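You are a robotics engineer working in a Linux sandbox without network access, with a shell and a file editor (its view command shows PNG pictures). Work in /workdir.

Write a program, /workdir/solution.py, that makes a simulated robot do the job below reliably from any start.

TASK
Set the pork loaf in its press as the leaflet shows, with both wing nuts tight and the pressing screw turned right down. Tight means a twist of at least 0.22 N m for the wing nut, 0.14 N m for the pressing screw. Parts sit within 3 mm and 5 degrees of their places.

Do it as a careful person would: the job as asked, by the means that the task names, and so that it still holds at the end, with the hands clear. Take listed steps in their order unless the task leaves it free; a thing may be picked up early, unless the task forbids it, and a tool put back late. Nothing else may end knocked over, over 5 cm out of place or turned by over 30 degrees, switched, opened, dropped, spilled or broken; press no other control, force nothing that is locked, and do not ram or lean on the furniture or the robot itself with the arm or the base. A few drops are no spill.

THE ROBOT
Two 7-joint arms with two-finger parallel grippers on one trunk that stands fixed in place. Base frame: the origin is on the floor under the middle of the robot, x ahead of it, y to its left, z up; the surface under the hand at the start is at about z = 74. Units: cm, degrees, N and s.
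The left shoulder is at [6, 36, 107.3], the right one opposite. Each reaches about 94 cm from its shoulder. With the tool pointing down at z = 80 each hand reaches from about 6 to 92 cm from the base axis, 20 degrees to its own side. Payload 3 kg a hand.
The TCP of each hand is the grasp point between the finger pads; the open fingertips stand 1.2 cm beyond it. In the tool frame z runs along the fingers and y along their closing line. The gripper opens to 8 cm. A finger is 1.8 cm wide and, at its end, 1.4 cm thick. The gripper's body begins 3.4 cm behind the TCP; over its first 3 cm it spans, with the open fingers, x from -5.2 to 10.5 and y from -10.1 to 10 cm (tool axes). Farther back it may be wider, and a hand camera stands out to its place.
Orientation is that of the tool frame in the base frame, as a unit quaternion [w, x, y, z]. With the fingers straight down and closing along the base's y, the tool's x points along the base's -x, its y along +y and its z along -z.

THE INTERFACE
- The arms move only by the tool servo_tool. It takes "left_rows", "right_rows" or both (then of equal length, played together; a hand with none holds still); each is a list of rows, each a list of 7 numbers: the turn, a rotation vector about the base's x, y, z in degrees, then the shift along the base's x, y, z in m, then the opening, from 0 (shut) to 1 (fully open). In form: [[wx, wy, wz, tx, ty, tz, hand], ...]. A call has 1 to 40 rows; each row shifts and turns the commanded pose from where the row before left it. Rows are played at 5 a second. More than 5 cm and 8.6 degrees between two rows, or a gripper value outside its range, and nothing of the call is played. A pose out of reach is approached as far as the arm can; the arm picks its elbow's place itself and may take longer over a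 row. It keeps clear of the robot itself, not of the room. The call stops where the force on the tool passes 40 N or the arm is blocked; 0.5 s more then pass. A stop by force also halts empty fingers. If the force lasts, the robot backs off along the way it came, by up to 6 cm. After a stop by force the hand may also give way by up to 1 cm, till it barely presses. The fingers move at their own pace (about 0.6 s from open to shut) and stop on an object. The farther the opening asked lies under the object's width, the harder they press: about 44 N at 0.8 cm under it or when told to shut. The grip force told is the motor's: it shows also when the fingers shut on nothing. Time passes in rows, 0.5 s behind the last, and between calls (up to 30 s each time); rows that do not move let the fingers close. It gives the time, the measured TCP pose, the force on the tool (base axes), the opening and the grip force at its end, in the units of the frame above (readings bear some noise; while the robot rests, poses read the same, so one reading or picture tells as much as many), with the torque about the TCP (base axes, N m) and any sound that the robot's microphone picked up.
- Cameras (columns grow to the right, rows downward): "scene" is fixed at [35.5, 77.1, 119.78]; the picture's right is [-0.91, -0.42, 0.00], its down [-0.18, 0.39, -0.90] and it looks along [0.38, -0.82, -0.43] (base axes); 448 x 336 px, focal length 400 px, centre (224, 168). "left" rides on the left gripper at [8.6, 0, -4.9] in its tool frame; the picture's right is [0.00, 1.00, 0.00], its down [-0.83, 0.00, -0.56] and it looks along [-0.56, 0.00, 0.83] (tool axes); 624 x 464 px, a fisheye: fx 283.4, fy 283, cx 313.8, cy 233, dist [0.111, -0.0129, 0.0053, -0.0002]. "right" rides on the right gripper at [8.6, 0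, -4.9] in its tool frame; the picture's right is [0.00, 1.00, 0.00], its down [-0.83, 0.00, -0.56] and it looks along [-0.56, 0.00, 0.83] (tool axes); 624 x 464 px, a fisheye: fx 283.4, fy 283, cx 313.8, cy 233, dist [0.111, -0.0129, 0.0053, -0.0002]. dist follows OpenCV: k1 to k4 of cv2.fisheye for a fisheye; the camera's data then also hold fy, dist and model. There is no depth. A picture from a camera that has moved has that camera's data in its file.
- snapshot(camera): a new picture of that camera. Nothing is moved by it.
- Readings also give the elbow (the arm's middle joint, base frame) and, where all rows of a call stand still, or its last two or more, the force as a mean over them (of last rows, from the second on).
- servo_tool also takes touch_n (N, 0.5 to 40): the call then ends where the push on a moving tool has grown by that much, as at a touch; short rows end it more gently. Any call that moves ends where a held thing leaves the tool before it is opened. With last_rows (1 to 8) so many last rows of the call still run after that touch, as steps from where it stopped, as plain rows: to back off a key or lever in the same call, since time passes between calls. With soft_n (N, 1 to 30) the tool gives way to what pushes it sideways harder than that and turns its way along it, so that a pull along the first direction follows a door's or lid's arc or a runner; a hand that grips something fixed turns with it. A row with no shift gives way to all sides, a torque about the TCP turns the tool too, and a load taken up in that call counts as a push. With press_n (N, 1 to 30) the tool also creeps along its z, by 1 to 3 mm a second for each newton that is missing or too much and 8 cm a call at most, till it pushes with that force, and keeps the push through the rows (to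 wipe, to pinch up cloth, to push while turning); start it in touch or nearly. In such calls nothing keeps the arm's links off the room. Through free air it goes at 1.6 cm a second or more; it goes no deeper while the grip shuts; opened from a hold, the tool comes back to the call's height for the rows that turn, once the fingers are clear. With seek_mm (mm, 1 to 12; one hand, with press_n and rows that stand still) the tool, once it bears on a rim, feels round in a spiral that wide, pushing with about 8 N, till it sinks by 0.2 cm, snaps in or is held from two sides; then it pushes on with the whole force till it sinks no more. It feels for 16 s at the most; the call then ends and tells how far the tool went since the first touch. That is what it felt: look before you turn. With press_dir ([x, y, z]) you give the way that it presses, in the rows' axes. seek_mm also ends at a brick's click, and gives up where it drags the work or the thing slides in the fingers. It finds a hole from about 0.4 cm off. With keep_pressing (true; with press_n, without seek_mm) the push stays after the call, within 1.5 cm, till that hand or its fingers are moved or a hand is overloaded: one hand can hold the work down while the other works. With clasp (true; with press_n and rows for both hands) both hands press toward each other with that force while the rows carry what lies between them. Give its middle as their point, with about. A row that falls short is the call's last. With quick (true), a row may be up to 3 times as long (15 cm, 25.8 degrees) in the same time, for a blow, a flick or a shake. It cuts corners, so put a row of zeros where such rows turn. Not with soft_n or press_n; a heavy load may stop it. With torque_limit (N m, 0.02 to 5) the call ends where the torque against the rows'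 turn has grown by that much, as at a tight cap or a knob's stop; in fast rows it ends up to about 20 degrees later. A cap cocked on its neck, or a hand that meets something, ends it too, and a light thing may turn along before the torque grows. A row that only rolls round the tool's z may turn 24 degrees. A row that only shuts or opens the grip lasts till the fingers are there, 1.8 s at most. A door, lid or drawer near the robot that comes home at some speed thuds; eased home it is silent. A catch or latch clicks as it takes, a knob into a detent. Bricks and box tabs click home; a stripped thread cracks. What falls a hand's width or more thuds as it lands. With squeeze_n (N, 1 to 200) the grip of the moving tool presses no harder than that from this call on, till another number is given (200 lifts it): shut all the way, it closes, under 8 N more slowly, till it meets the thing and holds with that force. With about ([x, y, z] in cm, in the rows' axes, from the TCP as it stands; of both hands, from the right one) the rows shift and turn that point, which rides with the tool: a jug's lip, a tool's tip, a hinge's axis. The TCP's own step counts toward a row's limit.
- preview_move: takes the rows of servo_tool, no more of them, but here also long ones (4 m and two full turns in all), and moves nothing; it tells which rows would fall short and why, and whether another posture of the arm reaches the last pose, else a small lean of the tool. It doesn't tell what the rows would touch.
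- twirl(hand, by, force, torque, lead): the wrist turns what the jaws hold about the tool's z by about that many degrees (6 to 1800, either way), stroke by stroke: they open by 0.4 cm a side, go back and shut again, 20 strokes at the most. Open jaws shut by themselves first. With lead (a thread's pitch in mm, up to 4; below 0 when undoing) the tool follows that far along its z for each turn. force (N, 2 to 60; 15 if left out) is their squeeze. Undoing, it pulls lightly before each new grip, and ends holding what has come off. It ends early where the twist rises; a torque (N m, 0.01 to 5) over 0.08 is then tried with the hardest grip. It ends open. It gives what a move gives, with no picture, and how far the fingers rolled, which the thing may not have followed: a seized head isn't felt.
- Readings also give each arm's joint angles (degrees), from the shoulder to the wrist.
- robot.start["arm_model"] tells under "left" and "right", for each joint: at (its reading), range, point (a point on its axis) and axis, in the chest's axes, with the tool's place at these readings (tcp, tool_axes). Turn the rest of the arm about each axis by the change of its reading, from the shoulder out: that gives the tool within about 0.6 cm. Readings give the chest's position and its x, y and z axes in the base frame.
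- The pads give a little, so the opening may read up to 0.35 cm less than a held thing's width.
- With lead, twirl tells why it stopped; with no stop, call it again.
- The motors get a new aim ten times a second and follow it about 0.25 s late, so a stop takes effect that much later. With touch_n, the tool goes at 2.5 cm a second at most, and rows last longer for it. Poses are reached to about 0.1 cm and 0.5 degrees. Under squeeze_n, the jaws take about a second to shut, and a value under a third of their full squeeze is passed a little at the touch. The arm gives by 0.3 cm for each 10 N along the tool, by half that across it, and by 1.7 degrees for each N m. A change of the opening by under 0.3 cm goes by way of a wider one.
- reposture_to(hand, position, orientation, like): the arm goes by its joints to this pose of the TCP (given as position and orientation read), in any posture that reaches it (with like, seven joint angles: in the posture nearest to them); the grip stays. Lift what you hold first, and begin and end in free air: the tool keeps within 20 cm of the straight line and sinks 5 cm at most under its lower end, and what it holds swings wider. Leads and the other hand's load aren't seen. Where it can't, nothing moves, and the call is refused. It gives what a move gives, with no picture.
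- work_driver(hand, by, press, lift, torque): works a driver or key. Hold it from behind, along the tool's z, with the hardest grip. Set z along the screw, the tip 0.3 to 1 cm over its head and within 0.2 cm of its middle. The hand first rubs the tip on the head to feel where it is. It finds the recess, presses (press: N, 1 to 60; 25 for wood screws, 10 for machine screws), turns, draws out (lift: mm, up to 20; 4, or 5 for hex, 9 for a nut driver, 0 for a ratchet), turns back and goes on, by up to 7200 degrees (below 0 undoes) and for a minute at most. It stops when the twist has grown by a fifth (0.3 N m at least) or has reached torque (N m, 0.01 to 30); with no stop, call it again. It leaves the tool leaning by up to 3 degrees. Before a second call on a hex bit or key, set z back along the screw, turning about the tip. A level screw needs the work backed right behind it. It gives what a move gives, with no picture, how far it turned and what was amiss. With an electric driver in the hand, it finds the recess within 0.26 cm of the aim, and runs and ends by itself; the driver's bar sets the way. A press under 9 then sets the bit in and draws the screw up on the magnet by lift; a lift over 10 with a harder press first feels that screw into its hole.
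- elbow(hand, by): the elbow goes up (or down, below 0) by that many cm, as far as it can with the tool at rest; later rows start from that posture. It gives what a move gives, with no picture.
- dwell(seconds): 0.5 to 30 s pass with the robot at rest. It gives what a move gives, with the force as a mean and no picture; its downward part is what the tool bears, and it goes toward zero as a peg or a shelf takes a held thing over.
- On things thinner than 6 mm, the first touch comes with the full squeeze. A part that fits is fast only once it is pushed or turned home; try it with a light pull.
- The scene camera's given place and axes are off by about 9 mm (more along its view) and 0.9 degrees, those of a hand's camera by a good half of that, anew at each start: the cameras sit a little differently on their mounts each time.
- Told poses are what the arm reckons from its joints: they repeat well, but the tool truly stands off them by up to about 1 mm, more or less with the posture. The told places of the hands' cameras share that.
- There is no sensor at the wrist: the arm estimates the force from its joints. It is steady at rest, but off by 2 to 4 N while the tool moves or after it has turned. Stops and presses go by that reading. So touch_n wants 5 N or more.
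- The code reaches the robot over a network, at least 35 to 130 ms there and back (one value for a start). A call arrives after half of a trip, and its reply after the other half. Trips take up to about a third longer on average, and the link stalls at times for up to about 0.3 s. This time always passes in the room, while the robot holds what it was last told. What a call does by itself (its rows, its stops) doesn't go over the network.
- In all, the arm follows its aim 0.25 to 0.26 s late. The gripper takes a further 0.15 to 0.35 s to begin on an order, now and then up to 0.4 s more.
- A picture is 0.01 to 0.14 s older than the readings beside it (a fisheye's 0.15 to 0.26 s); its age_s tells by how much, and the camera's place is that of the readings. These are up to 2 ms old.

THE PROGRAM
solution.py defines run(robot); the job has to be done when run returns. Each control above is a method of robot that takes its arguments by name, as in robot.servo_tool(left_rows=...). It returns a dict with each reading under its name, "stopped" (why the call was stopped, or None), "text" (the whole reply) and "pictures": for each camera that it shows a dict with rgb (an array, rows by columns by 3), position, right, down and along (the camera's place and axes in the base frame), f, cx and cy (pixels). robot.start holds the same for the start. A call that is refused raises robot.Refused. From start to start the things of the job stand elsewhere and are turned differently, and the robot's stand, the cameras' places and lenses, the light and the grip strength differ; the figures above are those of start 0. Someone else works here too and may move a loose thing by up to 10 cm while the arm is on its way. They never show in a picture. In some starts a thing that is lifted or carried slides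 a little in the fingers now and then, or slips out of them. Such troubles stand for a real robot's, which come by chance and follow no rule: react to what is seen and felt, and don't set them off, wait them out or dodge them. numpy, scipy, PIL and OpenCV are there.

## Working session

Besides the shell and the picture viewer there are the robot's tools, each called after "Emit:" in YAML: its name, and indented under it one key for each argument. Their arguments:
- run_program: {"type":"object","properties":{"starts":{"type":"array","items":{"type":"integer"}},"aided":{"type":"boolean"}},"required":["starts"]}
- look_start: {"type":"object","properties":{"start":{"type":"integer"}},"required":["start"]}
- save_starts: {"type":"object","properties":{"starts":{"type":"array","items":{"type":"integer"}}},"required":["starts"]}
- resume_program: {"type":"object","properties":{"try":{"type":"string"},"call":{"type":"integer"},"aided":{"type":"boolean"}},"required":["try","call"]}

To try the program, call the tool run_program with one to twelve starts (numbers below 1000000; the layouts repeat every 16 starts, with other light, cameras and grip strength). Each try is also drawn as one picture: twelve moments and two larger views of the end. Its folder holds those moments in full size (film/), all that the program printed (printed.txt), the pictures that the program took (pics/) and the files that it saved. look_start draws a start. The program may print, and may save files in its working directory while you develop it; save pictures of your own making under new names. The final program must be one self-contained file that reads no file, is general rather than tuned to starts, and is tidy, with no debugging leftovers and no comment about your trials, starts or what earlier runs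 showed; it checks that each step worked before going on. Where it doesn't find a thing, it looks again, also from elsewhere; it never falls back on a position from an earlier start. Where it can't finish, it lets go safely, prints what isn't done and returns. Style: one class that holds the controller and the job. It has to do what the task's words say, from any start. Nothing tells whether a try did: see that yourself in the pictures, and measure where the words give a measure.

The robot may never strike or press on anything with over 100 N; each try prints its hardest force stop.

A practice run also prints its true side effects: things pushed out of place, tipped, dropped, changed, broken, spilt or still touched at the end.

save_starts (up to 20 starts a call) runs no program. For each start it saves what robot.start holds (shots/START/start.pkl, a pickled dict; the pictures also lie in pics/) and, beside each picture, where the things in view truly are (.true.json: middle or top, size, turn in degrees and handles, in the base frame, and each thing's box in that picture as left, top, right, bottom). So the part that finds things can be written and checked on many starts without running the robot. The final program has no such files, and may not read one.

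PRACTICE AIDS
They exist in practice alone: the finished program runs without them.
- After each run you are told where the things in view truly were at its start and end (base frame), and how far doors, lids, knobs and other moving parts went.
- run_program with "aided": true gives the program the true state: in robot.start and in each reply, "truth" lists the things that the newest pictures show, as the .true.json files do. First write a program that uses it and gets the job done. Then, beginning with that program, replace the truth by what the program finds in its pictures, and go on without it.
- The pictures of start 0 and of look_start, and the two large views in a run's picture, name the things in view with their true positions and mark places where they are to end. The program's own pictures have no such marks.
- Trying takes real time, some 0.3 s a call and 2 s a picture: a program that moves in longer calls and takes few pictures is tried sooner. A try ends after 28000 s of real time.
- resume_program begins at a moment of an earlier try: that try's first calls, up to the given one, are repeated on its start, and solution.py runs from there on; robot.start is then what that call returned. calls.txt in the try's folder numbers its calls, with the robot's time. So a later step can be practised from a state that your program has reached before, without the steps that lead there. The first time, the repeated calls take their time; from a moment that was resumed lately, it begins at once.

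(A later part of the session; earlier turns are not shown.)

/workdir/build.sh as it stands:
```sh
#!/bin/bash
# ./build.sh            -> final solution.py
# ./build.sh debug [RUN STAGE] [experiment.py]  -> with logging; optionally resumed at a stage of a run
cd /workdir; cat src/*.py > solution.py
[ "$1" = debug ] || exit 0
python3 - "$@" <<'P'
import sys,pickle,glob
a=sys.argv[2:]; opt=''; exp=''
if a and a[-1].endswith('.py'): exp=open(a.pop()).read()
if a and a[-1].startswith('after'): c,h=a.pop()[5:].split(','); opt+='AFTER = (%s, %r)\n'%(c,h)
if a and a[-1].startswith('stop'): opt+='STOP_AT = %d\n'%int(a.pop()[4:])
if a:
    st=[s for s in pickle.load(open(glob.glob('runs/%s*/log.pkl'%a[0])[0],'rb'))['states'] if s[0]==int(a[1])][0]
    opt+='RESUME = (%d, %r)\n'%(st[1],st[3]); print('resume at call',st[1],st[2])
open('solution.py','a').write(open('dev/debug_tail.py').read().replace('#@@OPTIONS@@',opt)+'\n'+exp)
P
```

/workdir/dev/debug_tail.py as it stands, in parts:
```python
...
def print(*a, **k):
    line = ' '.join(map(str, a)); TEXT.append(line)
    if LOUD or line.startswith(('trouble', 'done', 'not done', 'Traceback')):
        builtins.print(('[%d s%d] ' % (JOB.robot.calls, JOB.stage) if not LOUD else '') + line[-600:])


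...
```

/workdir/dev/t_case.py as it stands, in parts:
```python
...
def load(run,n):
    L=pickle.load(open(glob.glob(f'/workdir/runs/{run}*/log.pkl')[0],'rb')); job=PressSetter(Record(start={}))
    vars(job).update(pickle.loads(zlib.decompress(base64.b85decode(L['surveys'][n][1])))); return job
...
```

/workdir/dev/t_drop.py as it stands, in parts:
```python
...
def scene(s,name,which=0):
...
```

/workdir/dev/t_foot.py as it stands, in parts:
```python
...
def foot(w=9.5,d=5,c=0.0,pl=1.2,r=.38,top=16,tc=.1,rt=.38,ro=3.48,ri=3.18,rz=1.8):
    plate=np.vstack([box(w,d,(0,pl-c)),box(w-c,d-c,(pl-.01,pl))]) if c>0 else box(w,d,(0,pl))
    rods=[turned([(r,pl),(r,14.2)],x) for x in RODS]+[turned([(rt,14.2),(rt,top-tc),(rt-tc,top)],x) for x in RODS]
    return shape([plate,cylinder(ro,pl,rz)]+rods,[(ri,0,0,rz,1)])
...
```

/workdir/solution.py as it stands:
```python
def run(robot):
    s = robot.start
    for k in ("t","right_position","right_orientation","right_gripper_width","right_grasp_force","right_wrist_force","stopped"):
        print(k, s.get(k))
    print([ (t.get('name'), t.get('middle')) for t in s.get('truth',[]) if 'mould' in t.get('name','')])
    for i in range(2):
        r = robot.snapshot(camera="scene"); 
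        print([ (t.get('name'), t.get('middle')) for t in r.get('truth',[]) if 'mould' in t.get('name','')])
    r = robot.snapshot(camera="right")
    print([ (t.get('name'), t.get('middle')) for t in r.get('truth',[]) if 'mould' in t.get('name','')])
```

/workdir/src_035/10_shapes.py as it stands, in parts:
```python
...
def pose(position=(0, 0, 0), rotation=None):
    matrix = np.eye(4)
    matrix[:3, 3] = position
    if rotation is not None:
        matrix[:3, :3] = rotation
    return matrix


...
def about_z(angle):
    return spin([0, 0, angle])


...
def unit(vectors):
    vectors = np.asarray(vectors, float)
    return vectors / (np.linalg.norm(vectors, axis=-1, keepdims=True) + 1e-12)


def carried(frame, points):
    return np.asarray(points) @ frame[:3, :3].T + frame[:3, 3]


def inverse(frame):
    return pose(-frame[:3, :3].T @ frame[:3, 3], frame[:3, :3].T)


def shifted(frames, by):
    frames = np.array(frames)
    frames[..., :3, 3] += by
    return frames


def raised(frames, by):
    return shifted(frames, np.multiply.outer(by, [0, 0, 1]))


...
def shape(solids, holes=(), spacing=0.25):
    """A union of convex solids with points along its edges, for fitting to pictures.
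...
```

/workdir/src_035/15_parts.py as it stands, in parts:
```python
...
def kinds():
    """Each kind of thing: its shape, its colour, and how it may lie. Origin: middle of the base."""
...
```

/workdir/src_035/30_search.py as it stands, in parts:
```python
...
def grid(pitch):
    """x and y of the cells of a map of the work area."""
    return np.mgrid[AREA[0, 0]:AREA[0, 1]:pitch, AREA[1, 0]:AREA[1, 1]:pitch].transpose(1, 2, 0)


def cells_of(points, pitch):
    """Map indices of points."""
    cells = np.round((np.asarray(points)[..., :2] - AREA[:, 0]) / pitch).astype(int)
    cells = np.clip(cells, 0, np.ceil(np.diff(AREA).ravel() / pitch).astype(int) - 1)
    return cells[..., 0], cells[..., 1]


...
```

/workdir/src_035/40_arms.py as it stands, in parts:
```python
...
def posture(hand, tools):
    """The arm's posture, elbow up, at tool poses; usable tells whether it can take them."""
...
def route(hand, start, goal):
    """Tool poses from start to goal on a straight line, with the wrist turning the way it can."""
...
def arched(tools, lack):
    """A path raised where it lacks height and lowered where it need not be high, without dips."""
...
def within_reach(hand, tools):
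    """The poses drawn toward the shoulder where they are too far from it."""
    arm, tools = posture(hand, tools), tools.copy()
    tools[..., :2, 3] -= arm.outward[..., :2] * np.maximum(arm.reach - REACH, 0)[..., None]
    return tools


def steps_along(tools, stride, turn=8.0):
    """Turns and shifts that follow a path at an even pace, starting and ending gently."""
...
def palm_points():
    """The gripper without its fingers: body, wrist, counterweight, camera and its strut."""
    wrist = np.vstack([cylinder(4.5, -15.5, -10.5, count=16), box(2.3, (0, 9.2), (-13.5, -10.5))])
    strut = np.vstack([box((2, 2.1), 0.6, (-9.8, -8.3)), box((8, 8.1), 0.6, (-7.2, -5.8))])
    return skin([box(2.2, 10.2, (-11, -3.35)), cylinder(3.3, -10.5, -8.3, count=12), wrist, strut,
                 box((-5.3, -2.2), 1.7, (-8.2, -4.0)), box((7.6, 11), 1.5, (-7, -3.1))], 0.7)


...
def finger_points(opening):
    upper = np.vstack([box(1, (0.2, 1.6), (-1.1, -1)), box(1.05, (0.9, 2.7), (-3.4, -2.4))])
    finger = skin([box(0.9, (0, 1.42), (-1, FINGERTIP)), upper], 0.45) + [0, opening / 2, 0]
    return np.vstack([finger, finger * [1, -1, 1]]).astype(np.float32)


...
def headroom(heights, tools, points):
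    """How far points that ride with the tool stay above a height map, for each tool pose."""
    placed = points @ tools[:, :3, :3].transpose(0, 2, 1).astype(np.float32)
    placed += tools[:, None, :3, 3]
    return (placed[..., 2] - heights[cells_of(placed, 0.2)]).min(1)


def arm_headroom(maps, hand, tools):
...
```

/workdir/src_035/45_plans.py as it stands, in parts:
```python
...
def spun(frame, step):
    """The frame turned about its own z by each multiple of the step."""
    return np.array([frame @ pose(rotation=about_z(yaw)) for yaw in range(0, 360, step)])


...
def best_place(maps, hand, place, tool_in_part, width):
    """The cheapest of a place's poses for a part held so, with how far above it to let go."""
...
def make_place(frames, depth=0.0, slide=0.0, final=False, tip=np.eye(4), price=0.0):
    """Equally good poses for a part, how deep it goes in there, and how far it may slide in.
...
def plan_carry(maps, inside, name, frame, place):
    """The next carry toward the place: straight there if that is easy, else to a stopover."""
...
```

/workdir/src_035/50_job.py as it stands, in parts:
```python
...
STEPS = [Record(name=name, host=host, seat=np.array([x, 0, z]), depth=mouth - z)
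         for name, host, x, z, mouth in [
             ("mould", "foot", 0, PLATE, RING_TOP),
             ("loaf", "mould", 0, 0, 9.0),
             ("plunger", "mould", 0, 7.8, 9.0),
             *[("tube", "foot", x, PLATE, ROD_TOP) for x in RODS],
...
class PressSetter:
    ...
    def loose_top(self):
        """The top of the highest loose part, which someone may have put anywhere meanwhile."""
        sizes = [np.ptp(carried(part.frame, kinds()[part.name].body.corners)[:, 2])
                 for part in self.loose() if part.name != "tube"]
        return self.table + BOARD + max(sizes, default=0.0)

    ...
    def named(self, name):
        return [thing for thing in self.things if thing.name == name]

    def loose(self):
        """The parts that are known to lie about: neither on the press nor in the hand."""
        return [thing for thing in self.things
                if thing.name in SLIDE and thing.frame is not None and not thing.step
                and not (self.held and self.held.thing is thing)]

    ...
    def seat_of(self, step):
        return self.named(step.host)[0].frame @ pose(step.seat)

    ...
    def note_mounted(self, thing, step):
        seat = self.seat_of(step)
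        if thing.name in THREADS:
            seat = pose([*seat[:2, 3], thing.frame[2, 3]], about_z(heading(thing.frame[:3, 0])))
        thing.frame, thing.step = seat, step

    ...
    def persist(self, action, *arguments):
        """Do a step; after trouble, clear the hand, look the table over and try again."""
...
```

```bash
cd /workdir && sed -n 1,40p dev/t_drop.py; cat dev/ed.py; grep -n "def unit\|def raised\|def shifted\|def cells_of\|def ramp\|def grid" -A6 src/10_shapes.py src/20_vision.py src/30_search.py | head -70
```

```text
"""t_drop.py NAME N [seed]: plans for a part that has dropped somewhere on its way to the press"""
import sys; sys.path.insert(0,'/workdir/dev')
from env import *
exec(compile(open('/workdir/src/50_job.py').read(),'job','exec'))
def scene(s,name,which=0):
    th,_=pickle.load(open(f'/workdir/dev/found{s}.pkl','rb')); job=PressSetter(Record(start={}))
    job.inside=np.minimum(_,99); job.things=[Record(name=n,frame=f,step=None,score=.7,misses=0) for n,f in th]; job.foot=job.named('foot')[0]
    b=min(job.named('board'),key=lambda t:t.frame[1,3]); job.fixtures=[Record(name='rack',frame=b.frame if b.frame[1,0]<0 else b.frame@pose(rotation=about_z(180)))]
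    job.foot.frame=pose([*job.foot.frame[:2,3],74],about_z(heading(job.foot.frame[:3,0])))
    try: job.foot.frame=pickle.load(open(f'/tmp/drag{s}.pkl','rb'))
    except FileNotFoundError:
        d=plan_drag(job.maps,job.inside,job.foot,job.loose())
        if d: job.foot.frame=slid(job.foot.frame,d.move[None])[0]
        pickle.dump(job.foot.frame,open(f'/tmp/drag{s}.pkl','wb'))
    for step in STEPS:
        t=[t for t in job.loose() if t.name==step.name][0]
        if t.name=='tube': job.fixtures.append(Record(name='peg',frame=t.frame))
        if step.name==name:
            if not which: return job,step,t
            which-=1
        job.note_mounted(t,step)
        if t.name in THREADS: t.frame=job.seat_of(step)@pose((0,0,-.75))
def chain(job,step,t):
    name=step.name; out=[]
    for leg in range(5):
        place=make_place(spun(job.seat_of(step),180 if name=='bar' else 10),step.depth,SLIDE[name],True); m=job.maps(t)
        c=plan_carry(m,job.inside,name,t.frame,place)
        if c is None:
            t0=time.time(); s=plan_shove(m,job.inside,name,t.frame)
            if not s: out.append('NONE pick%.0f'%pick_cost(m,name,t.frame)); return False,out
            out.append('SHOVE %s%.0f %s c%.0f %.0fs'%(s.hand[0],lean_of(s.tool),s.shift[:2].round(),s.cost,time.time()-t0)); t.frame=shifted(t.frame,s.shift); continue
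        p=best_place(m,c.hand,c.place,c.grip.shut,c.grip.width)
        out.append('%s%.0f/%.0f c%.0f T%.0f'%(c.hand[0],lean_of(c.tool),lean_of(p.frame@c.grip.shut),c.cost,angle_between(p.frame[:3,2],[0,0,1]))+(' r%.1f'%p.rise if p.rise else '')+(' ROUGH%.1f'%c.grip.width if c.grip.rough else ' w%.1f'%c.grip.width))
        if c.place.final: return True,out
        t.frame=job.settled(name,p.rest)
    return False,out
LEAN=dict(nut=121,plunger=122,screw=97,tube=90,mould=90,loaf=90,bar=0)
def dropped(job,t,rng,lean):
    m=job.maps(t); kind=kinds()[t.name]; a,b=t.frame[:2,3],job.foot.frame[:2,3]
    while True:
def sub(f,a,b):
    f='/workdir/'+f; s=open(f).read(); assert s.count(a)==1,(f,a[:60],s.count(a)); open(f,'w').write(s.replace(a,b))
def between(f,a,b,new):
    f='/workdir/'+f; s=open(f).read(); i=s.index(a); j=s.index(b,i+1); open(f,'w').write(s[:i]+new+s[j:])
J='src/50_job.py'
src/10_shapes.py:35:def unit(vectors):
src/10_shapes.py-36-    vectors = np.asarray(vectors, float)
src/10_shapes.py-37-    return vectors / (np.linalg.norm(vectors, axis=-1, keepdims=True) + 1e-12)
src/10_shapes.py-38-
src/10_shapes.py-39-
src/10_shapes.py-40-def carried(frame, points):
src/10_shapes.py-41-    return np.asarray(points) @ frame[:3, :3].T + frame[:3, 3]
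--
src/10_shapes.py:48:def shifted(frames, by):
src/10_shapes.py-49-    frames = np.array(frames)
src/10_shapes.py-50-    frames[..., :3, 3] += by
src/10_shapes.py-51-    return frames
src/10_shapes.py-52-
src/10_shapes.py-53-
src/10_shapes.py:54:def raised(frames, by):
src/10_shapes.py-55-    return shifted(frames, np.multiply.outer(by, [0, 0, 1]))
src/10_shapes.py-56-
src/10_shapes.py-57-
src/10_shapes.py-58-def angle_between(a, b):
src/10_shapes.py-59-    return float(np.degrees(np.arccos(np.clip(unit(a) @ unit(b), -1, 1))))
src/10_shapes.py-60-
--
src/10_shapes.py:78:def ramp(value, low, high):
src/10_shapes.py-79-    return np.clip((value - low) / (high - low), 0, 1)
src/10_shapes.py-80-
src/10_shapes.py-81-
src/10_shapes.py-82-# ---------------------------------------------------------------- shapes
src/10_shapes.py-83-
src/10_shapes.py-84-def box(x, y, z):
--
src/30_search.py:77:def grid(pitch):
src/30_search.py-78-    """x and y of the cells of a map of the work area."""
src/30_search.py-79-    return np.mgrid[AREA[0, 0]:AREA[0, 1]:pitch, AREA[1, 0]:AREA[1, 1]:pitch].transpose(1, 2, 0)
src/30_search.py-80-
src/30_search.py-81-
src/30_search.py:82:def cells_of(points, pitch):
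src/30_search.py-83-    """Map indices of points."""
src/30_search.py-84-    cells = np.round((np.asarray(points)[..., :2] - AREA[:, 0]) / pitch).astype(int)
src/30_search.py-85-    cells = np.clip(cells, 0, np.ceil(np.diff(AREA).ravel() / pitch).astype(int) - 1)
src/30_search.py-86-    return cells[..., 0], cells[..., 1]
src/30_search.py-87-
src/30_search.py-88-
```

```bash
cd /workdir && cat > dev/t_low.py <<'E'
"""t_low.py layouts: how high are the parts carried"""
from t_drop import *
def strays(job):
    places=grid(0.2); H=np.full(places.shape[:2],job.table,np.float32)
    for p in job.loose():
        if p.name=='tube': continue
        body=kinds()[p.name].body
        near=np.linalg.norm(places-carried(p.frame,body.middle)[:2],axis=-1)<10+body.radius
        H[near]=np.maximum(H[near],job.table+BOARD+np.ptp(carried(p.frame,body.corners)[:,2]))
    return H
def paths(job,hand,start,goal,local,bulges):
    maps=job.maps(job.held.thing); bp=carried(job.held.pose,kinds()[job.held.thing.name].body.points)
    points=np.vstack([palm_points(),finger_points(8.0),finger_points(0),bp]).astype(np.float32)
    H=maps.widened[-1]
    if np.linalg.norm((goal-start)[:2,3])>10: H=np.maximum(H,strays(job) if local else job.loose_top())
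    out=[]
    for b in bulges:
        path=route(hand,start,goal); s=np.linspace(0,1,41)[:,None]
        path=shifted(path,b*4*s*(1-s)*unit(np.cross([0,0,1],(goal-start)[:3,3])))
        if b and not posture(hand,path).usable.all(): continue
        lack=np.maximum(2-headroom(H,path,points),1-arm_headroom(maps,hand,path))
        path=np.array([start,*within_reach(hand,arched(path,lack)),goal])
        st=steps_along(path,3.0); P=start[:3,3]+np.cumsum(st[:,3:]*100,0)
        low=carried(start,bp)[:,2].min()-start[2,3]; h=P[:,2]+low-74
        edge=job.inside[cells_of(P,.5)]
        out.append((((h+3)*(1+3*np.exp(-edge/6))).sum(),b,len(h),h.mean(),h.max(),edge.mean()))
    return min(out)
tot={}
for s in map(int,sys.argv[1:]):
    seen={}
    for step in STEPS:
        which=seen[step.name]=seen.get(step.name,-1)+1
        job,st,t=scene(s,step.name,which); m=job.maps(t); name=step.name
        place=make_place(spun(job.seat_of(step),180 if name=='bar' else 10),step.depth,SLIDE[name],True)
        c=plan_carry(m,job.inside,name,t.frame,place)
        p=best_place(m,c.hand,c.place,c.grip.shut,c.grip.width)
        job.held=Record(thing=t,pose=inverse(c.grip.shut))
        a=raised(c.tool,4); g=raised(p.frame@c.grip.shut,step.depth+3 if c.place.final else 4)
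        r=[paths(job,c.hand,a,g,*o) for o in ((0,[0]),(1,[0]),(1,[0,4,-4,8,-8,12,-12]))]
        print(s,name,'F' if c.place.final else 's',' | '.join('risk %3.0f b%3d n%2d h%4.1f max%4.1f e%4.1f'%x for x in r),flush=True)
        tot.setdefault(name,[]).append([x[0] for x in r]+[x[3] for x in r])
for n,v in tot.items(): print(n,np.mean(v,0).round(1))
E
grep -n "def table_top" -A32 src/*.py | tail -14; cd dev && OMP_NUM_THREADS=1 timeout 560 python t_low.py 6 1 5 8 9 10 3 2>&1 | tail -75
```

```text
src/30_search.py-108-def resting(kind, rotation, place):
src/30_search.py-109-    """The pose of a thing turned so, with its middle over the place and its lowest point on it."""
src/30_search.py-110-    middle = rotation @ kind.body.middle
src/30_search.py-111-    lowest = (kind.body.corners @ rotation[2]).min()
src/30_search.py-112-    return pose(np.asarray(place) - [middle[0], middle[1], lowest], rotation)
src/30_search.py-113-
src/30_search.py-114-
src/30_search.py-115-@functools.cache
src/30_search.py-116-def probes(name):
src/30_search.py-117-    """Points in a thing, and points beside it; of a large thing only those near its base.
src/30_search.py-118-
src/30_search.py-119-    A mirror-like thing has no colour of its own, so its points are put on its edges.
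src/30_search.py-120-    """
src/30_search.py-121-    body, random = kinds()[name].body, np.random.default_rng(0)
6 mould F risk 393 b  0 n16 h12.7 max17.8 e11.2 | risk 387 b  0 n16 h12.7 max17.8 e11.5 | risk 387 b  0 n16 h12.7 max17.8 e11.5
6 loaf F risk 255 b  0 n15 h12.3 max14.8 e20.7 | risk 237 b  0 n14 h12.2 max14.8 e20.5 | risk 225 b 12 n17 h 9.5 max13.2 e26.5
6 plunger F risk 271 b  0 n15 h13.8 max16.4 e24.9 | risk 271 b  0 n15 h13.8 max16.4 e24.9 | risk 200 b  8 n14 h10.4 max13.2 e27.3
6 tube F risk 214 b  0 n13 h12.3 max19.0 e22.9 | risk 188 b  0 n12 h11.5 max19.0 e22.6 | risk 188 b  0 n12 h11.5 max19.0 e22.6
6 tube F risk 209 b  0 n 9 h14.1 max19.0 e13.1 | risk 209 b  0 n 9 h14.1 max19.0 e13.1 | risk 189 b  4 n 9 h13.7 max19.0 e15.2
6 bar F risk 360 b  0 n20 h11.8 max18.9 e15.6 | risk 314 b  0 n19 h10.7 max18.9 e15.9 | risk 311 b -4 n20 h10.6 max18.9 e18.4
6 nut F risk 361 b  0 n17 h11.3 max19.0 e12.0 | risk 300 b  0 n16 h10.6 max19.0 e12.7 | risk 267 b -8 n17 h10.0 max19.0 e17.0
6 nut F risk 332 b  0 n14 h13.5 max19.0 e11.6 | risk 332 b  0 n14 h13.5 max19.0 e11.6 | risk 332 b  0 n14 h13.5 max19.0 e11.6
6 screw F risk 189 b  0 n 9 h13.3 max17.4 e13.9 | risk 189 b  0 n 9 h13.3 max17.4 e13.9 | risk 189 b  0 n 9 h13.3 max17.4 e13.9
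1 mould F risk 376 b  0 n18 h13.4 max18.0 e15.2 | risk 376 b  0 n18 h13.4 max18.0 e15.2 | risk 376 b  0 n18 h13.4 max18.0 e15.2
1 loaf F risk 373 b  0 n19 h13.6 max18.0 e19.7 | risk 367 b  0 n19 h13.2 max18.0 e19.7 | risk 342 b -8 n18 h11.3 max15.0 e15.8
1 plunger F risk 397 b  0 n19 h13.3 max17.9 e15.3 | risk 368 b  0 n18 h12.8 max17.9 e15.0 | risk 368 b  0 n18 h12.8 max17.9 e15.0
1 tube F risk 358 b  0 n15 h14.9 max19.0 e17.1 | risk 337 b  0 n14 h14.9 max19.0 e16.7 | risk 333 b -4 n15 h11.3 max19.0 e13.6
1 tube F risk 192 b  0 n 9 h14.1 max19.0 e14.9 | risk 192 b  0 n 9 h14.2 max19.0 e14.9 | risk 177 b  4 n 9 h13.8 max19.0 e17.2
1 bar F risk 255 b  0 n14 h12.2 max18.2 e19.8 | risk 254 b  0 n14 h12.1 max18.2 e19.7 | risk 254 b  0 n14 h12.1 max18.2 e19.7
1 nut F risk 457 b  0 n16 h11.6 max19.0 e 6.8 | risk 456 b  0 n16 h11.6 max19.0 e 6.9 | risk 397 b-12 n19 h11.6 max19.0 e13.4
1 nut F risk 368 b  0 n17 h13.6 max19.0 e13.6 | risk 368 b  0 n17 h13.6 max19.0 e13.6 | risk 327 b -8 n19 h11.8 max19.0 e18.2
1 screw F risk 269 b  0 n13 h12.1 max17.4 e12.8 | risk 269 b  0 n13 h12.1 max17.4 e12.8 | risk 221 b -8 n14 h10.0 max17.4 e17.4
5 mould F risk 160 b  0 n 9 h 8.5 max10.7 e11.6 | risk 104 b  0 n 7 h 6.7 max 7.6 e11.6 | risk 104 b  0 n 7 h 6.7 max 7.6 e11.6
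5 loaf F risk 328 b  0 n20 h11.2 max17.9 e18.4 | risk 289 b  0 n19 h10.2 max17.9 e18.4 | risk 289 b  0 n19 h10.2 max17.9 e18.4
5 plunger F risk 340 b  0 n19 h13.5 max17.8 e23.8 | risk 323 b  0 n18 h13.5 max17.8 e23.9 | risk 320 b -4 n18 h13.0 max17.6 e22.1
5 tube F risk 254 b  0 n13 h12.6 max19.0 e17.5 | risk 247 b  0 n13 h12.0 max19.0 e17.0 | risk 247 b  0 n13 h12.0 max19.0 e17.0
5 tube F risk 192 b  0 n10 h13.3 max19.0 e16.9 | risk 188 b  0 n10 h13.1 max19.0 e17.1 | risk 188 b  0 n10 h13.1 max19.0 e17.1
5 bar F risk 271 b  0 n17 h11.7 max18.1 e24.3 | risk 233 b  0 n16 h10.3 max18.1 e24.0 | risk 216 b -4 n16 h 9.5 max18.1 e26.0
5 nut F risk 341 b  0 n18 h11.8 max19.0 e15.6 | risk 318 b  0 n17 h11.5 max19.0 e15.7 | risk 280 b -8 n18 h10.1 max19.0 e20.1
5 nut F risk 270 b  0 n16 h12.2 max19.0 e19.6 | risk 270 b  0 n16 h12.2 max19.0 e19.6 | risk 270 b  0 n16 h12.2 max19.0 e19.6
5 screw F risk 353 b  0 n15 h13.8 max18.7 e11.9 | risk 353 b  0 n15 h13.8 max18.7 e11.9 | risk 238 b -8 n15 h10.4 max17.4 e16.8
8 mould F risk 367 b  0 n18 h13.7 max18.0 e16.1 | risk 367 b  0 n18 h13.7 max18.0 e16.1 | risk 187 b -8 n13 h 6.9 max 7.6 e12.4
8 loaf F risk 388 b  0 n22 h13.4 max17.9 e22.7 | risk 355 b  0 n21 h12.7 max17.9 e23.3 | risk 237 b  8 n20 h 8.3 max13.1 e27.2
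8 plunger F risk 278 b  0 n14 h11.5 max13.2 e13.2 | risk 278 b  0 n14 h11.5 max13.2 e13.2 | risk 278 b  0 n14 h11.5 max13.2 e13.2
8 tube F risk 283 b  0 n15 h14.4 max19.0 e21.9 | risk 261 b  0 n14 h14.2 max19.0 e21.8 | risk 220 b  8 n16 h10.1 max19.0 e26.1
8 tube F risk 216 b  0 n11 h13.0 max19.0 e15.3 | risk 191 b  0 n10 h12.7 max19.0 e15.5 | risk 191 b  0 n10 h12.7 max19.0 e15.5
8 bar F risk 349 b  0 n13 h13.7 max18.0 e10.4 | risk 349 b  0 n13 h13.7 max18.0 e10.4 | risk 349 b  0 n13 h13.7 max18.0 e10.4
8 nut F risk 272 b  0 n14 h12.2 max19.0 e14.3 | risk 272 b  0 n14 h12.2 max19.0 e14.3 | risk 254 b -4 n14 h12.0 max19.0 e16.4
8 nut F risk 346 b  0 n16 h14.8 max19.0 e15.7 | risk 346 b  0 n16 h14.8 max19.0 e15.7 | risk 346 b  0 n16 h14.8 max19.0 e15.7
8 screw F risk 239 b  0 n12 h13.9 max18.7 e16.9 | risk 239 b  0 n12 h13.9 max18.7 e16.9 | risk 225 b  4 n12 h11.8 max17.4 e14.5
9 mould F risk  68 b  0 n 6 h 6.0 max 6.7 e15.8 | risk  68 b  0 n 6 h 6.0 max 6.7 e15.8 | risk  68 b  0 n 6 h 6.0 max 6.7 e15.8
9 loaf F risk 327 b  0 n18 h13.4 max18.0 e20.2 | risk 317 b  0 n18 h12.9 max18.0 e20.1 | risk 289 b-12 n18 h 8.4 max13.2 e13.0
9 plunger F risk 347 b  0 n14 h13.9 max18.0 e12.3 | risk 347 b  0 n14 h13.9 max18.0 e12.3 | risk 336 b -4 n14 h12.4 max16.4 e11.0
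9 tube F risk 243 b  0 n13 h14.4 max19.0 e23.4 | risk 243 b  0 n13 h14.4 max19.0 e23.3 | risk 197 b  4 n13 h11.3 max19.0 e25.1
9 tube F risk 180 b  0 n 9 h14.2 max19.0 e17.3 | risk 180 b  0 n 9 h14.2 max19.0 e17.3 | risk 170 b  4 n 9 h13.9 max19.0 e19.5
9 bar F risk 347 b  0 n19 h13.2 max18.6 e19.0 | risk 317 b  0 n18 h12.7 max18.6 e19.3 | risk 287 b -8 n20 h10.5 max18.6 e24.1
9 nut F risk 296 b  0 n16 h11.5 max19.0 e14.5 | risk 284 b  0 n16 h11.2 max19.0 e14.7 | risk 250 b-12 n18 h 9.7 max19.0 e21.8
9 nut F risk 316 b  0 n15 h15.2 max19.0 e17.5 | risk 316 b  0 n15 h15.2 max19.0 e17.5 | risk 307 b-12 n18 h13.0 max19.0 e24.2
9 screw F risk 284 b  0 n12 h14.2 max18.7 e12.8 | risk 284 b  0 n12 h14.2 max18.7 e12.8 | risk 252 b-12 n15 h11.7 max18.7 e19.2
10 mould F risk 401 b  0 n18 h 9.7 max10.7 e 9.3 | risk 348 b  0 n17 h 8.2 max10.7 e 8.9 | risk 348 b  0 n17 h 8.2 max10.7 e 8.9
10 loaf F risk 312 b  0 n16 h12.6 max14.8 e15.0 | risk 293 b  0 n15 h12.6 max14.8 e14.9 | risk 261 b  8 n16 h11.5 max14.3 e19.8
10 plunger F risk 507 b  0 n17 h14.8 max18.0 e 9.3 | risk 507 b  0 n17 h14.8 max18.0 e 9.3 | risk 321 b  8 n16 h11.8 max16.3 e13.1
10 tube F risk 211 b  0 n12 h12.5 max19.0 e18.5 | risk 185 b  0 n11 h11.9 max19.0 e18.8 | risk 185 b  0 n11 h11.9 max19.0 e18.8
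10 tube F risk 304 b  0 n15 h11.8 max19.0 e17.3 | risk 270 b  0 n14 h10.7 max19.0 e16.4 | risk 270 b  0 n14 h10.7 max19.0 e16.4
10 bar F risk 319 b  0 n19 h11.1 max18.6 e17.4 | risk 315 b  0 n19 h10.9 max18.6 e17.6 | risk 311 b-12 n21 h10.5 max18.6 e23.9
10 nut F risk 332 b  0 n19 h11.1 max19.0 e15.6 | risk 332 b  0 n19 h11.1 max19.0 e15.6 | risk 315 b -4 n19 h11.1 max19.0 e17.9
10 nut F risk 706 b  0 n30 h12.3 max19.0 e11.5 | risk 706 b  0 n30 h12.3 max19.0 e11.5 | risk 607 b-12 n31 h13.0 max19.0 e18.8
10 screw F risk 246 b  0 n14 h 9.6 max17.4 e11.9 | risk 246 b  0 n14 h 9.6 max17.4 e11.9 | risk 224 b -4 n14 h 9.6 max17.4 e14.4
3 mould F risk 554 b  0 n28 h14.1 max18.0 e20.0 | risk 554 b  0 n28 h14.1 max18.0 e20.0 | risk 385 b  8 n26 h10.9 max14.8 e24.8
3 loaf F risk 393 b  0 n21 h13.1 max18.0 e19.5 | risk 359 b  0 n20 h12.4 max18.0 e19.9 | risk 309 b  8 n20 h11.2 max14.8 e24.6
3 plunger F risk 402 b  0 n17 h13.9 max18.0 e12.0 | risk 396 b  0 n17 h13.6 max18.0 e12.0 | risk 337 b 12 n19 h12.4 max16.4 e18.8
3 tube F risk 265 b  0 n15 h12.1 max19.0 e19.9 | risk 236 b  0 n14 h11.3 max19.0 e19.4 | risk 232 b  4 n15 h10.5 max19.0 e21.4
3 tube F risk 199 b  0 n 9 h13.8 max19.0 e13.8 | risk 180 b  0 n 8 h14.1 max19.0 e13.8 | risk 180 b  0 n 8 h14.1 max19.0 e13.8
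3 bar F risk 615 b  0 n22 h13.1 max18.3 e 8.3 | risk 615 b  0 n22 h13.1 max18.3 e 8.3 | risk 448 b-12 n22 h12.6 max18.3 e15.3
3 nut F risk 245 b  0 n13 h12.1 max19.0 e15.7 | risk 245 b  0 n13 h12.0 max19.0 e15.5 | risk 226 b -8 n14 h11.1 max19.0 e20.3
3 nut F risk 468 b  0 n22 h13.5 max19.0 e14.4 | risk 453 b  0 n22 h12.9 max19.0 e14.5 | risk 357 b-12 n24 h10.2 max19.0 e21.9
3 screw F risk 392 b  0 n14 h13.3 max18.7 e 8.3 | risk 392 b  0 n14 h13.3 max18.7 e 8.3 | risk 358 b-12 n16 h13.2 max18.5 e13.7
mould [331.3 314.7 264.8  11.2  10.7   9.2]
loaf [339.5 316.8 278.9  12.8  12.3  10.1]
plunger [363.2 355.8 308.7  13.5  13.4  12. ]
tube [237.  221.9 211.9  13.4  13.1  12.2]
bar [359.6 342.5 310.9  12.4  11.9  11.4]
nut [365.  357.  324.   12.6  12.5  11.7]
screw [281.5 281.5 243.8  12.9  12.9  11.4]
```

```bash
cd /workdir && cp solution_035.py solution.py
cat runs/035_start56/printed.txt; awk '{print $1,$2,$4}' runs/035_start56/calls.txt | awk '{c=substr($3,1,2); printf "%s", (c=="sn"?"P":(c=="se"?".":"e")); if(NR%100==0) printf " %d t%s\n",NR,$2}'; echo; head -c 600 runs/035_start56/calls.txt | head -3; ls runs/035_start56/pics | grep png | wc -l
```

```text
trouble: the nut has slipped from the fingers
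trouble: no nut was seen that a hand could take
trouble: the fingers did not get hold of the nut
trouble: the fingers did not get hold of the nut
trouble: the fingers did not get hold of the nut
done: the loaf is in the press, and the nuts and the screw are tight
.PP.PP.PP.PP.PP.PP.eP.P..P.........P.P.....P.P......P.P.....P.P.....P.P.....P.P....P.P.....P.P.....P 100 t227.3
.P.....P.P......P.P.....P.P.....P..P.....P.P....P.P................................................. 200 t428.7
.........................................................................P.P........PP.PP.PP.PP.PP.P 300 t602.4
P.eP.P.P.......PP.PP.eeePP.eeePP.PP.PP.P.P.eP.....P.....P......e.PP.PP.PP.eeePP.PP.PP.P.eP.P.....P.. 400 t845.0
...P......e.PP.PP.PP.PP.PP.PP.eP.P.P.....P.....P.......PP.PP.PP.PP.PP.PP.eP.eP..P.....eP.P......P.P. 500 t1059.4
.................................................................................................P.. 600 t1252.3
P.....eP.P....P.P................................................................................... 700 t1467.2
........................P...
1 2.0 s servo_tool
2 2.1 s snapshot
3 2.3 s snapshot
142
```

View /workdir/runs/035_start56/film.png

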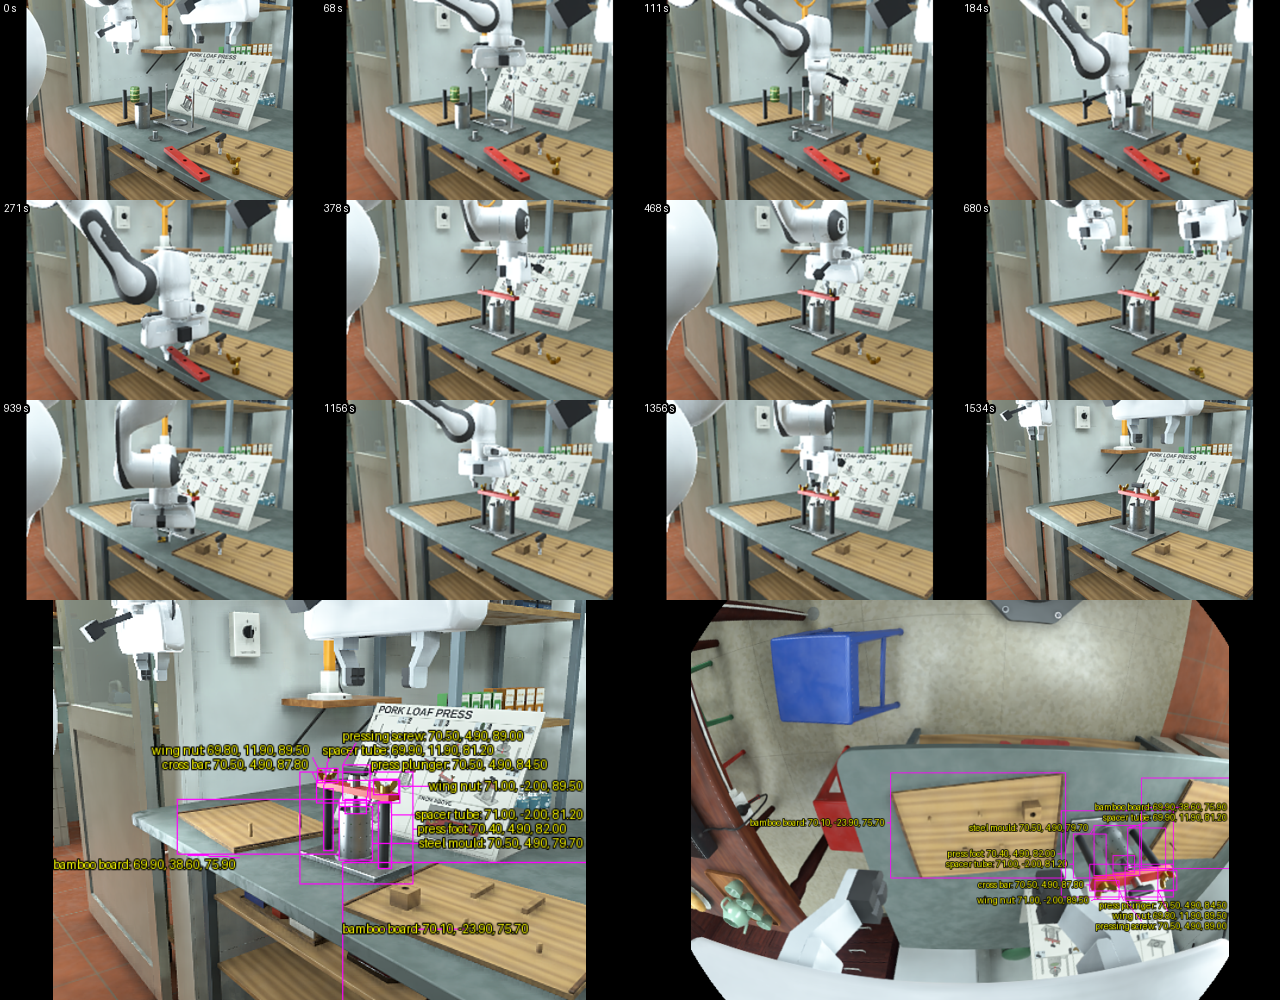

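```bash
cd /workdir && cat > dev/x_from.py <<'E'
FOOT, DONE, HAND = (70.4, 4.9, -85), [0, 1, 2, 3, 4, 5, 7], 'right'
UNTIL = 1


def EXPERIMENT(job):
    truth, snapshot, survey = {}, job.robot.snapshot, job.survey

    def seeing(**k):
        r = snapshot(**k)
        for t in r.get('truth') or []:
            truth[t['name'], tuple(np.round(t['centre']))] = t
        return r

    def checking():
        truth.clear()
        try:
            survey()
        finally:
            if job.step:
                job.say('  TRUTH', [(t['centre'], t['size']) for (n, _), t in truth.items() if job.step.name in n])

    job.robot.snapshot, job.survey = seeing, checking
    job.foot.frame, job.foot.score = pose((*FOOT[:2], 74), about_z(FOOT[2])), 0.5
    for i in DONE:
        t = next(t for t in job.named(STEPS[i].name) if not t.step)
        t.frame = job.seat_of(STEPS[i])
        job.note_mounted(t, STEPS[i])
        if t.name in THREADS: t.frame = t.frame @ pose((0, 0, -0.75))
    job.hand = HAND
    job.opening = {h: min(8, job.state[h + '_gripper_width']) for h in HANDS}
    job.inside = np.where(grid(0.5)[..., 1] < 60, 9.0, 0)
    job.surveys = 1
    todo = [s for i, s in enumerate(STEPS) if i not in DONE][:UNTIL]
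    job.step = todo[0]
    try:
        job.survey()
    except Trouble as e:
        print('trouble', e)
    for s in todo:
        job.persist(job.install, s)
E
sed -n 274,286p runs/035_start56/calls.txt; python - <<'E'
import json,glob
for f in sorted(glob.glob('runs/035_start56/pics/*.json'))[44:56]:
    print(f[-16:], json.load(open(f))['position'])
E
```

```text
274 561.2 s snapshot
275 564.5 s servo_tool
276 564.6 s snapshot
277 565.7 s servo_tool
278 567.9 s servo_tool
279 569.1 s servo_tool
280 573.1 s servo_tool
281 574.6 s servo_tool
282 576.8 s servo_tool
283 581.6 s servo_tool
284 584.0 s servo_tool
285 584.1 s snapshot
286 584.3 s snapshot
s/168_right.json [68.89, -10.46, 99.7]
s/170_right.json [68.88, -10.28, 97.6]
s/176_right.json [68.92, -10.3, 99.85]
s/178_right.json [79.37, -4.07, 99.2]
s/311_right.json [69.72, -10.6, 98.94]
s/313_right.json [65.17, -33.72, 83.93]
cs/323_left.json [44.96, 37.09, 110.26]
s/324_right.json [44.95, -37.01, 110.31]
cs/326_left.json [61.38, 41.34, 108.88]
s/327_right.json [61.38, -41.31, 108.95]
cs/329_left.json [64.64, 44.65, 106.37]
s/330_right.json [64.46, -44.63, 106.42]
```

```bash
cd /workdir && ./build.sh debug dev/x_from.py && tail -5 solution.py
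```

```text
        job.survey()
    except Trouble as e:
        print('trouble', e)
    for s in todo:
        job.persist(job.install, s)
```

Emit:
resume_program:
  try: "035_start56"
  call: 282
  aided: true

```text
start 56: the program ran to its end; ended at 919 s after 148 calls; force stops 0; side effects: none; picture: runs/038_start56/film.png
truly, at the start (base frame, cm): press foot middle [75.1, 9.1, 82.0], turned -87.0 degrees; steel mould middle [63.7, 17.3, 78.5], turned -180.0 degrees; wrapped pork loaf middle [82.3, 50.8, 78.7], turned 74.0 degrees; press plunger middle [59.8, 4.0, 75.5], turned -37.0 degrees; cross bar middle [53.7, -16.9, 75.3], turned 81.0 degrees; spacer tube middle [63.0, 28.7, 80.8], turned -95.0 degrees; spacer tube middle [74.9, 27.6, 80.8], turned -95.0 degrees; wing nut middle [64.1, -24.6, 75.9], turned -83.0 degrees; wing nut middle [60.0, -28.6, 75.9], turned -157.0 degrees; pressing screw middle [65.7, -18.9, 77.8], turned -167.0 degrees; bamboo board middle [69.9, 38.6, 75.9], turned -95.0 degrees; bamboo board middle [70.1, -23.9, 75.7], turned -83.0 degrees; leaflet middle [98.1, 10.4, 87.3], turned -85.0 degrees
truly, at the end (base frame, cm): press foot middle [70.4, 4.9, 82.0], turned -85.0 degrees; steel mould middle [70.5, 4.9, 79.7], turned 5.0 degrees; press plunger middle [70.6, 4.8, 84.5], turned -60.0 degrees; cross bar middle [70.4, 4.9, 87.8], turned 94.0 degrees; spacer tube middle [69.9, 11.9, 81.2], turned -103.0 degrees; spacer tube middle [71.0, -2.0, 81.2], turned -80.0 degrees; wing nut middle [69.9, 11.9, 90.3], turned -155.0 degrees; wing nut middle [71.0, -2.0, 89.5], turned 118.0 degrees; pressing screw middle [65.7, -18.9, 77.8], turned -167.0 degrees; leaflet middle [98.1, 10.4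, 87.3], turned -85.0 degrees; bamboo board middle [69.9, 38.6, 75.9], turned -95.0 degrees; bamboo board middle [70.1, -23.9, 75.7], turned -83.0 degrees
[54 s1] trouble: the fingers did not get hold of the nut
[99 s1] trouble: the fingers did not get hold of the nut
```

```bash
cd /workdir && cp solution_035.py solution.py; grep -v "^      fit\|elbow [lr]" runs/038_start56/log.txt | cut -c1-230
```

```text
[24 t611] survey v0 36s table 74.00 boa[ 70.  -23.7  74.6] boa[70.  38.8 74.6] lea[98.5 10.6 87.3] foo[70.5  5.  82. ] nut[ 61.6 -24.9  75.5]T119 scr[ 65.7 -18.8  77.8] rac[ 70.6 -23.   76.1]
[24 t611]   TRUTH [([61.6, -25.0, 75.6], [4.2, 1.8, 2.3]), ([71.0, -2.1, 89.5], [4.2, 1.8, 2.3])]
[24 t611] == stage 1 install nut
[24 t611]  pick nut right cost 48.4 lean 1 grip [0.  0.  1.6] 4.15 skew 0  final False
[28 t648]    play {'touch_n': 7.0} r p[ 61.27 -25.03  76.01] F[ 1.6 -2.  -0.9] Tz0.09 w5.70  
[29 t649]    shut r p[ 61.27 -25.03  76.03] F[ 0.8 -1.9 -0.8] Tz0.06 w4.06 G33
[30 t653]    play {'touch_n': 15.0} r p[ 61.27 -24.98  80.13] F[-0.3  1.2 -0.6] Tz0.04 w4.06  
[30 t653]  picked r p[ 61.27 -24.98  80.13] F[-0.3  1.2 -0.6] Tz0.04 w4.06
[34 t663]    play {'touch_n': 7.0} r p[56.72 -2.06 75.49] F[-0.5  1.7 -0.5] Tz-0.01 w4.06  
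[34 t663]    letgo nut part [55.38 -2.02 74.89] seat [55.35 -2.   74.9 ] r p[56.72 -2.06 75.49] F[-0.5  1.7 -0.5] Tz-0.01 w4.06
[36 t666]  pick nut right cost 23.3 lean 0 grip [0.   0.   1.85] 4.15 skew 0  final False
[40 t685]    play {'touch_n': 7.0} r p[57.26 -2.34 75.36] F[ 0.8 -1.1  1.1] Tz0.05 w5.66  
[41 t687]    shut r p[57.25 -2.35 75.35] F[ 0.9 -1.7  1. ] Tz0.06 w4.00 G33
[42 t691]    play {'touch_n': 15.0} r p[57.19 -2.28 79.42] F[-1.9  0.4 -0.3] Tz-0.04 w4.00  
[42 t691]  picked r p[57.19 -2.28 79.42] F[-1.9  0.4 -0.3] Tz-0.04 w4.00
[47 t702]    play {'touch_n': 7.0} r p[57.04  6.01 75.33] F[ 1.3 -0.5  0.8] Tz0.08 w4.00 stopped in row 13 (right hand): the force on the tool changed by as much as was asked; the commanded pose now  
[47 t702]    letgo nut part [58.36  4.68 74.88] seat [58.31  4.69 74.9 ] r p[57.04  6.01 75.33] F[ 1.3 -0.5  0.8] Tz0.08 w4.00
[49 t706]  pick nut right cost 11.6 lean 40 grip [0.   0.   1.85] 4.15 skew 0  final True
[53 t714]    play {'touch_n': 7.0} r p[57.08  6.12 75.64] F[-0.2 -0.4 -1.4] Tz0.10 w5.70  
[54 t716]    shut r p[57.07  6.13 75.61] F[-1.  -0.6 -1.6] Tz0.08 w1.06 G34
trouble: the fingers did not get hold of the nut
[82 t758] survey v19 17s table 74.00 boa[ 70.  -23.7  74.6] boa[70.  38.8 74.6] lea[98.3 10.5 87.3] foo[70.5  5.  82. ] nut[59.1  5.9 74.9]T92 scr[ 65.7 -18.8  77.8] rac[ 70.6 -23.   76.1]
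[82 t758]   TRUTH [([59.1, 5.8, 74.9], [4.2, 1.8, 2.3]), ([71.0, -2.1, 89.5], [4.2, 1.8, 2.3])]
[82 t758]  pick nut right cost 26.6 lean 8 grip [0.   0.   0.75] 1.5 skew 0  final False
[86 t789]    play {'touch_n': 7.0} r p[59.23  5.44 75.45] F[-1.  -1.3  0.2] Tz0.15 w2.94  
[87 t794]    shut r p[59.23  5.44 75.47] F[-1.  -1.   0.4] Tz0.16 w1.47 G32
[88 t798]    play {'touch_n': 15.0} r p[59.24  5.45 79.5 ] F[-0.3 -0.8 -1.4] Tz-0.02 w1.47  
[88 t798]  picked r p[59.24  5.45 79.5 ] F[-0.3 -0.8 -1.4] Tz-0.02 w1.47
[92 t804]    play {'touch_n': 7.0} r p[57.78 -2.67 75.5 ] F[-1.6 -1.   0.7] Tz-0.01 w1.47 stopped in row 5 (right hand): the force on the tool changed by as much as was asked; the commanded pose now l 
[92 t804]    letgo nut part [58.3  -3.29 75.04] seat [58.31 -3.31 74.9 ] r p[57.78 -2.67 75.5 ] F[-1.6 -1.   0.7] Tz-0.01 w1.47
[94 t808]  pick nut right cost 11.6 lean 40 grip [0.   0.   1.85] 4.15 skew 0  final True
[98 t818]    play {'touch_n': 7.0} r p[56.97 -1.82 75.6 ] F[ 0.2 -0.4 -0.6] Tz-0.03 w5.66  
[99 t820]    shut r p[57.   -1.79 75.63] F[-0.3  0.5 -0.8] Tz-0.14 w0.42 G34
trouble: the fingers did not get hold of the nut
[129 t864] survey v36 17s table 74.00 boa[ 70.  -23.7  74.6] boa[70.  38.8 74.6] lea[98.4 10.5 87.3] foo[70.5  5.  82. ] nut[58.6 -3.3 75.2] scr[ 65.6 -18.8  77.8] rac[ 70.6 -23.   76.1]
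[129 t864]   TRUTH [([58.7, -3.4, 75.1], [4.2, 1.8, 2.3]), ([71.0, -2.1, 89.5], [4.2, 1.8, 2.3])]
[129 t864]  pick nut left cost 0.1 lean 0 grip [0.   0.   1.85] 4.15 skew 0  final True
[134 t892]    play {'touch_n': 7.0} l p[58.71 -3.32 75.74] F[-0.6 -1.1  1.3] Tz-0.09 w5.70  
[135 t894]    shut l p[58.72 -3.32 75.75] F[-0.6 -1.   1.3] Tz-0.10 w4.06 G33
[136 t897]    play {'touch_n': 15.0} l p[58.68 -3.3  79.85] F[ 0.1 -0.4 -0.8] Tz-0.05 w4.06  
[136 t897]  picked l p[58.68 -3.3  79.85] F[ 0.1 -0.4 -0.8] Tz-0.05 w4.06
[139 t903]    aim [70.04 11.8  89.13] n 259  hold [-0.06  0.03  1.6 ] part [-0.04  0.14  3.94] lean 0.3
[141 t905]    aim [70.07 11.8  89.14] n 257  hold [-0.09  0.05  1.59] part [-0.04  0.04  1.76] lean 0.3
[143 t908]    play {'touch_n': 8.0} l p[70.07 11.84 91.73] F[ 0.4 -0.4 -0.5] Tz-0.07 w4.06 stopped in row 5 (left hand): the force on the tool changed by as much as was asked; the commanded pose now li 
[144 t913]    play {'press_n': 9, 'seek_mm': 3, 'press_dir': [0, 0, -1]} l p[69.87 12.03 90.9 ] F[-0.8 -0.7 -1.5] Tz-0.11 w4.06 stopped in row 1 (left hand): it sank and bears again, or is held from two sides; the commanded pose i
[145 t915]    play {'touch_n': 8.0} l p[69.87 12.04 90.9 ] F[0.  0.3 0.1] Tz-0.08 w4.06 stopped in row 4 (left hand): the force on the tool changed by as much as was asked; the commanded pose now li 
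[145 t915]    letgo nut part [69.95 11.98 89.31] seat [70.07 11.8  89.14] l p[69.87 12.04 90.9 ] F[0.  0.3 0.1] Tz-0.08 w4.06
[148 t919] end, cpu 111
```

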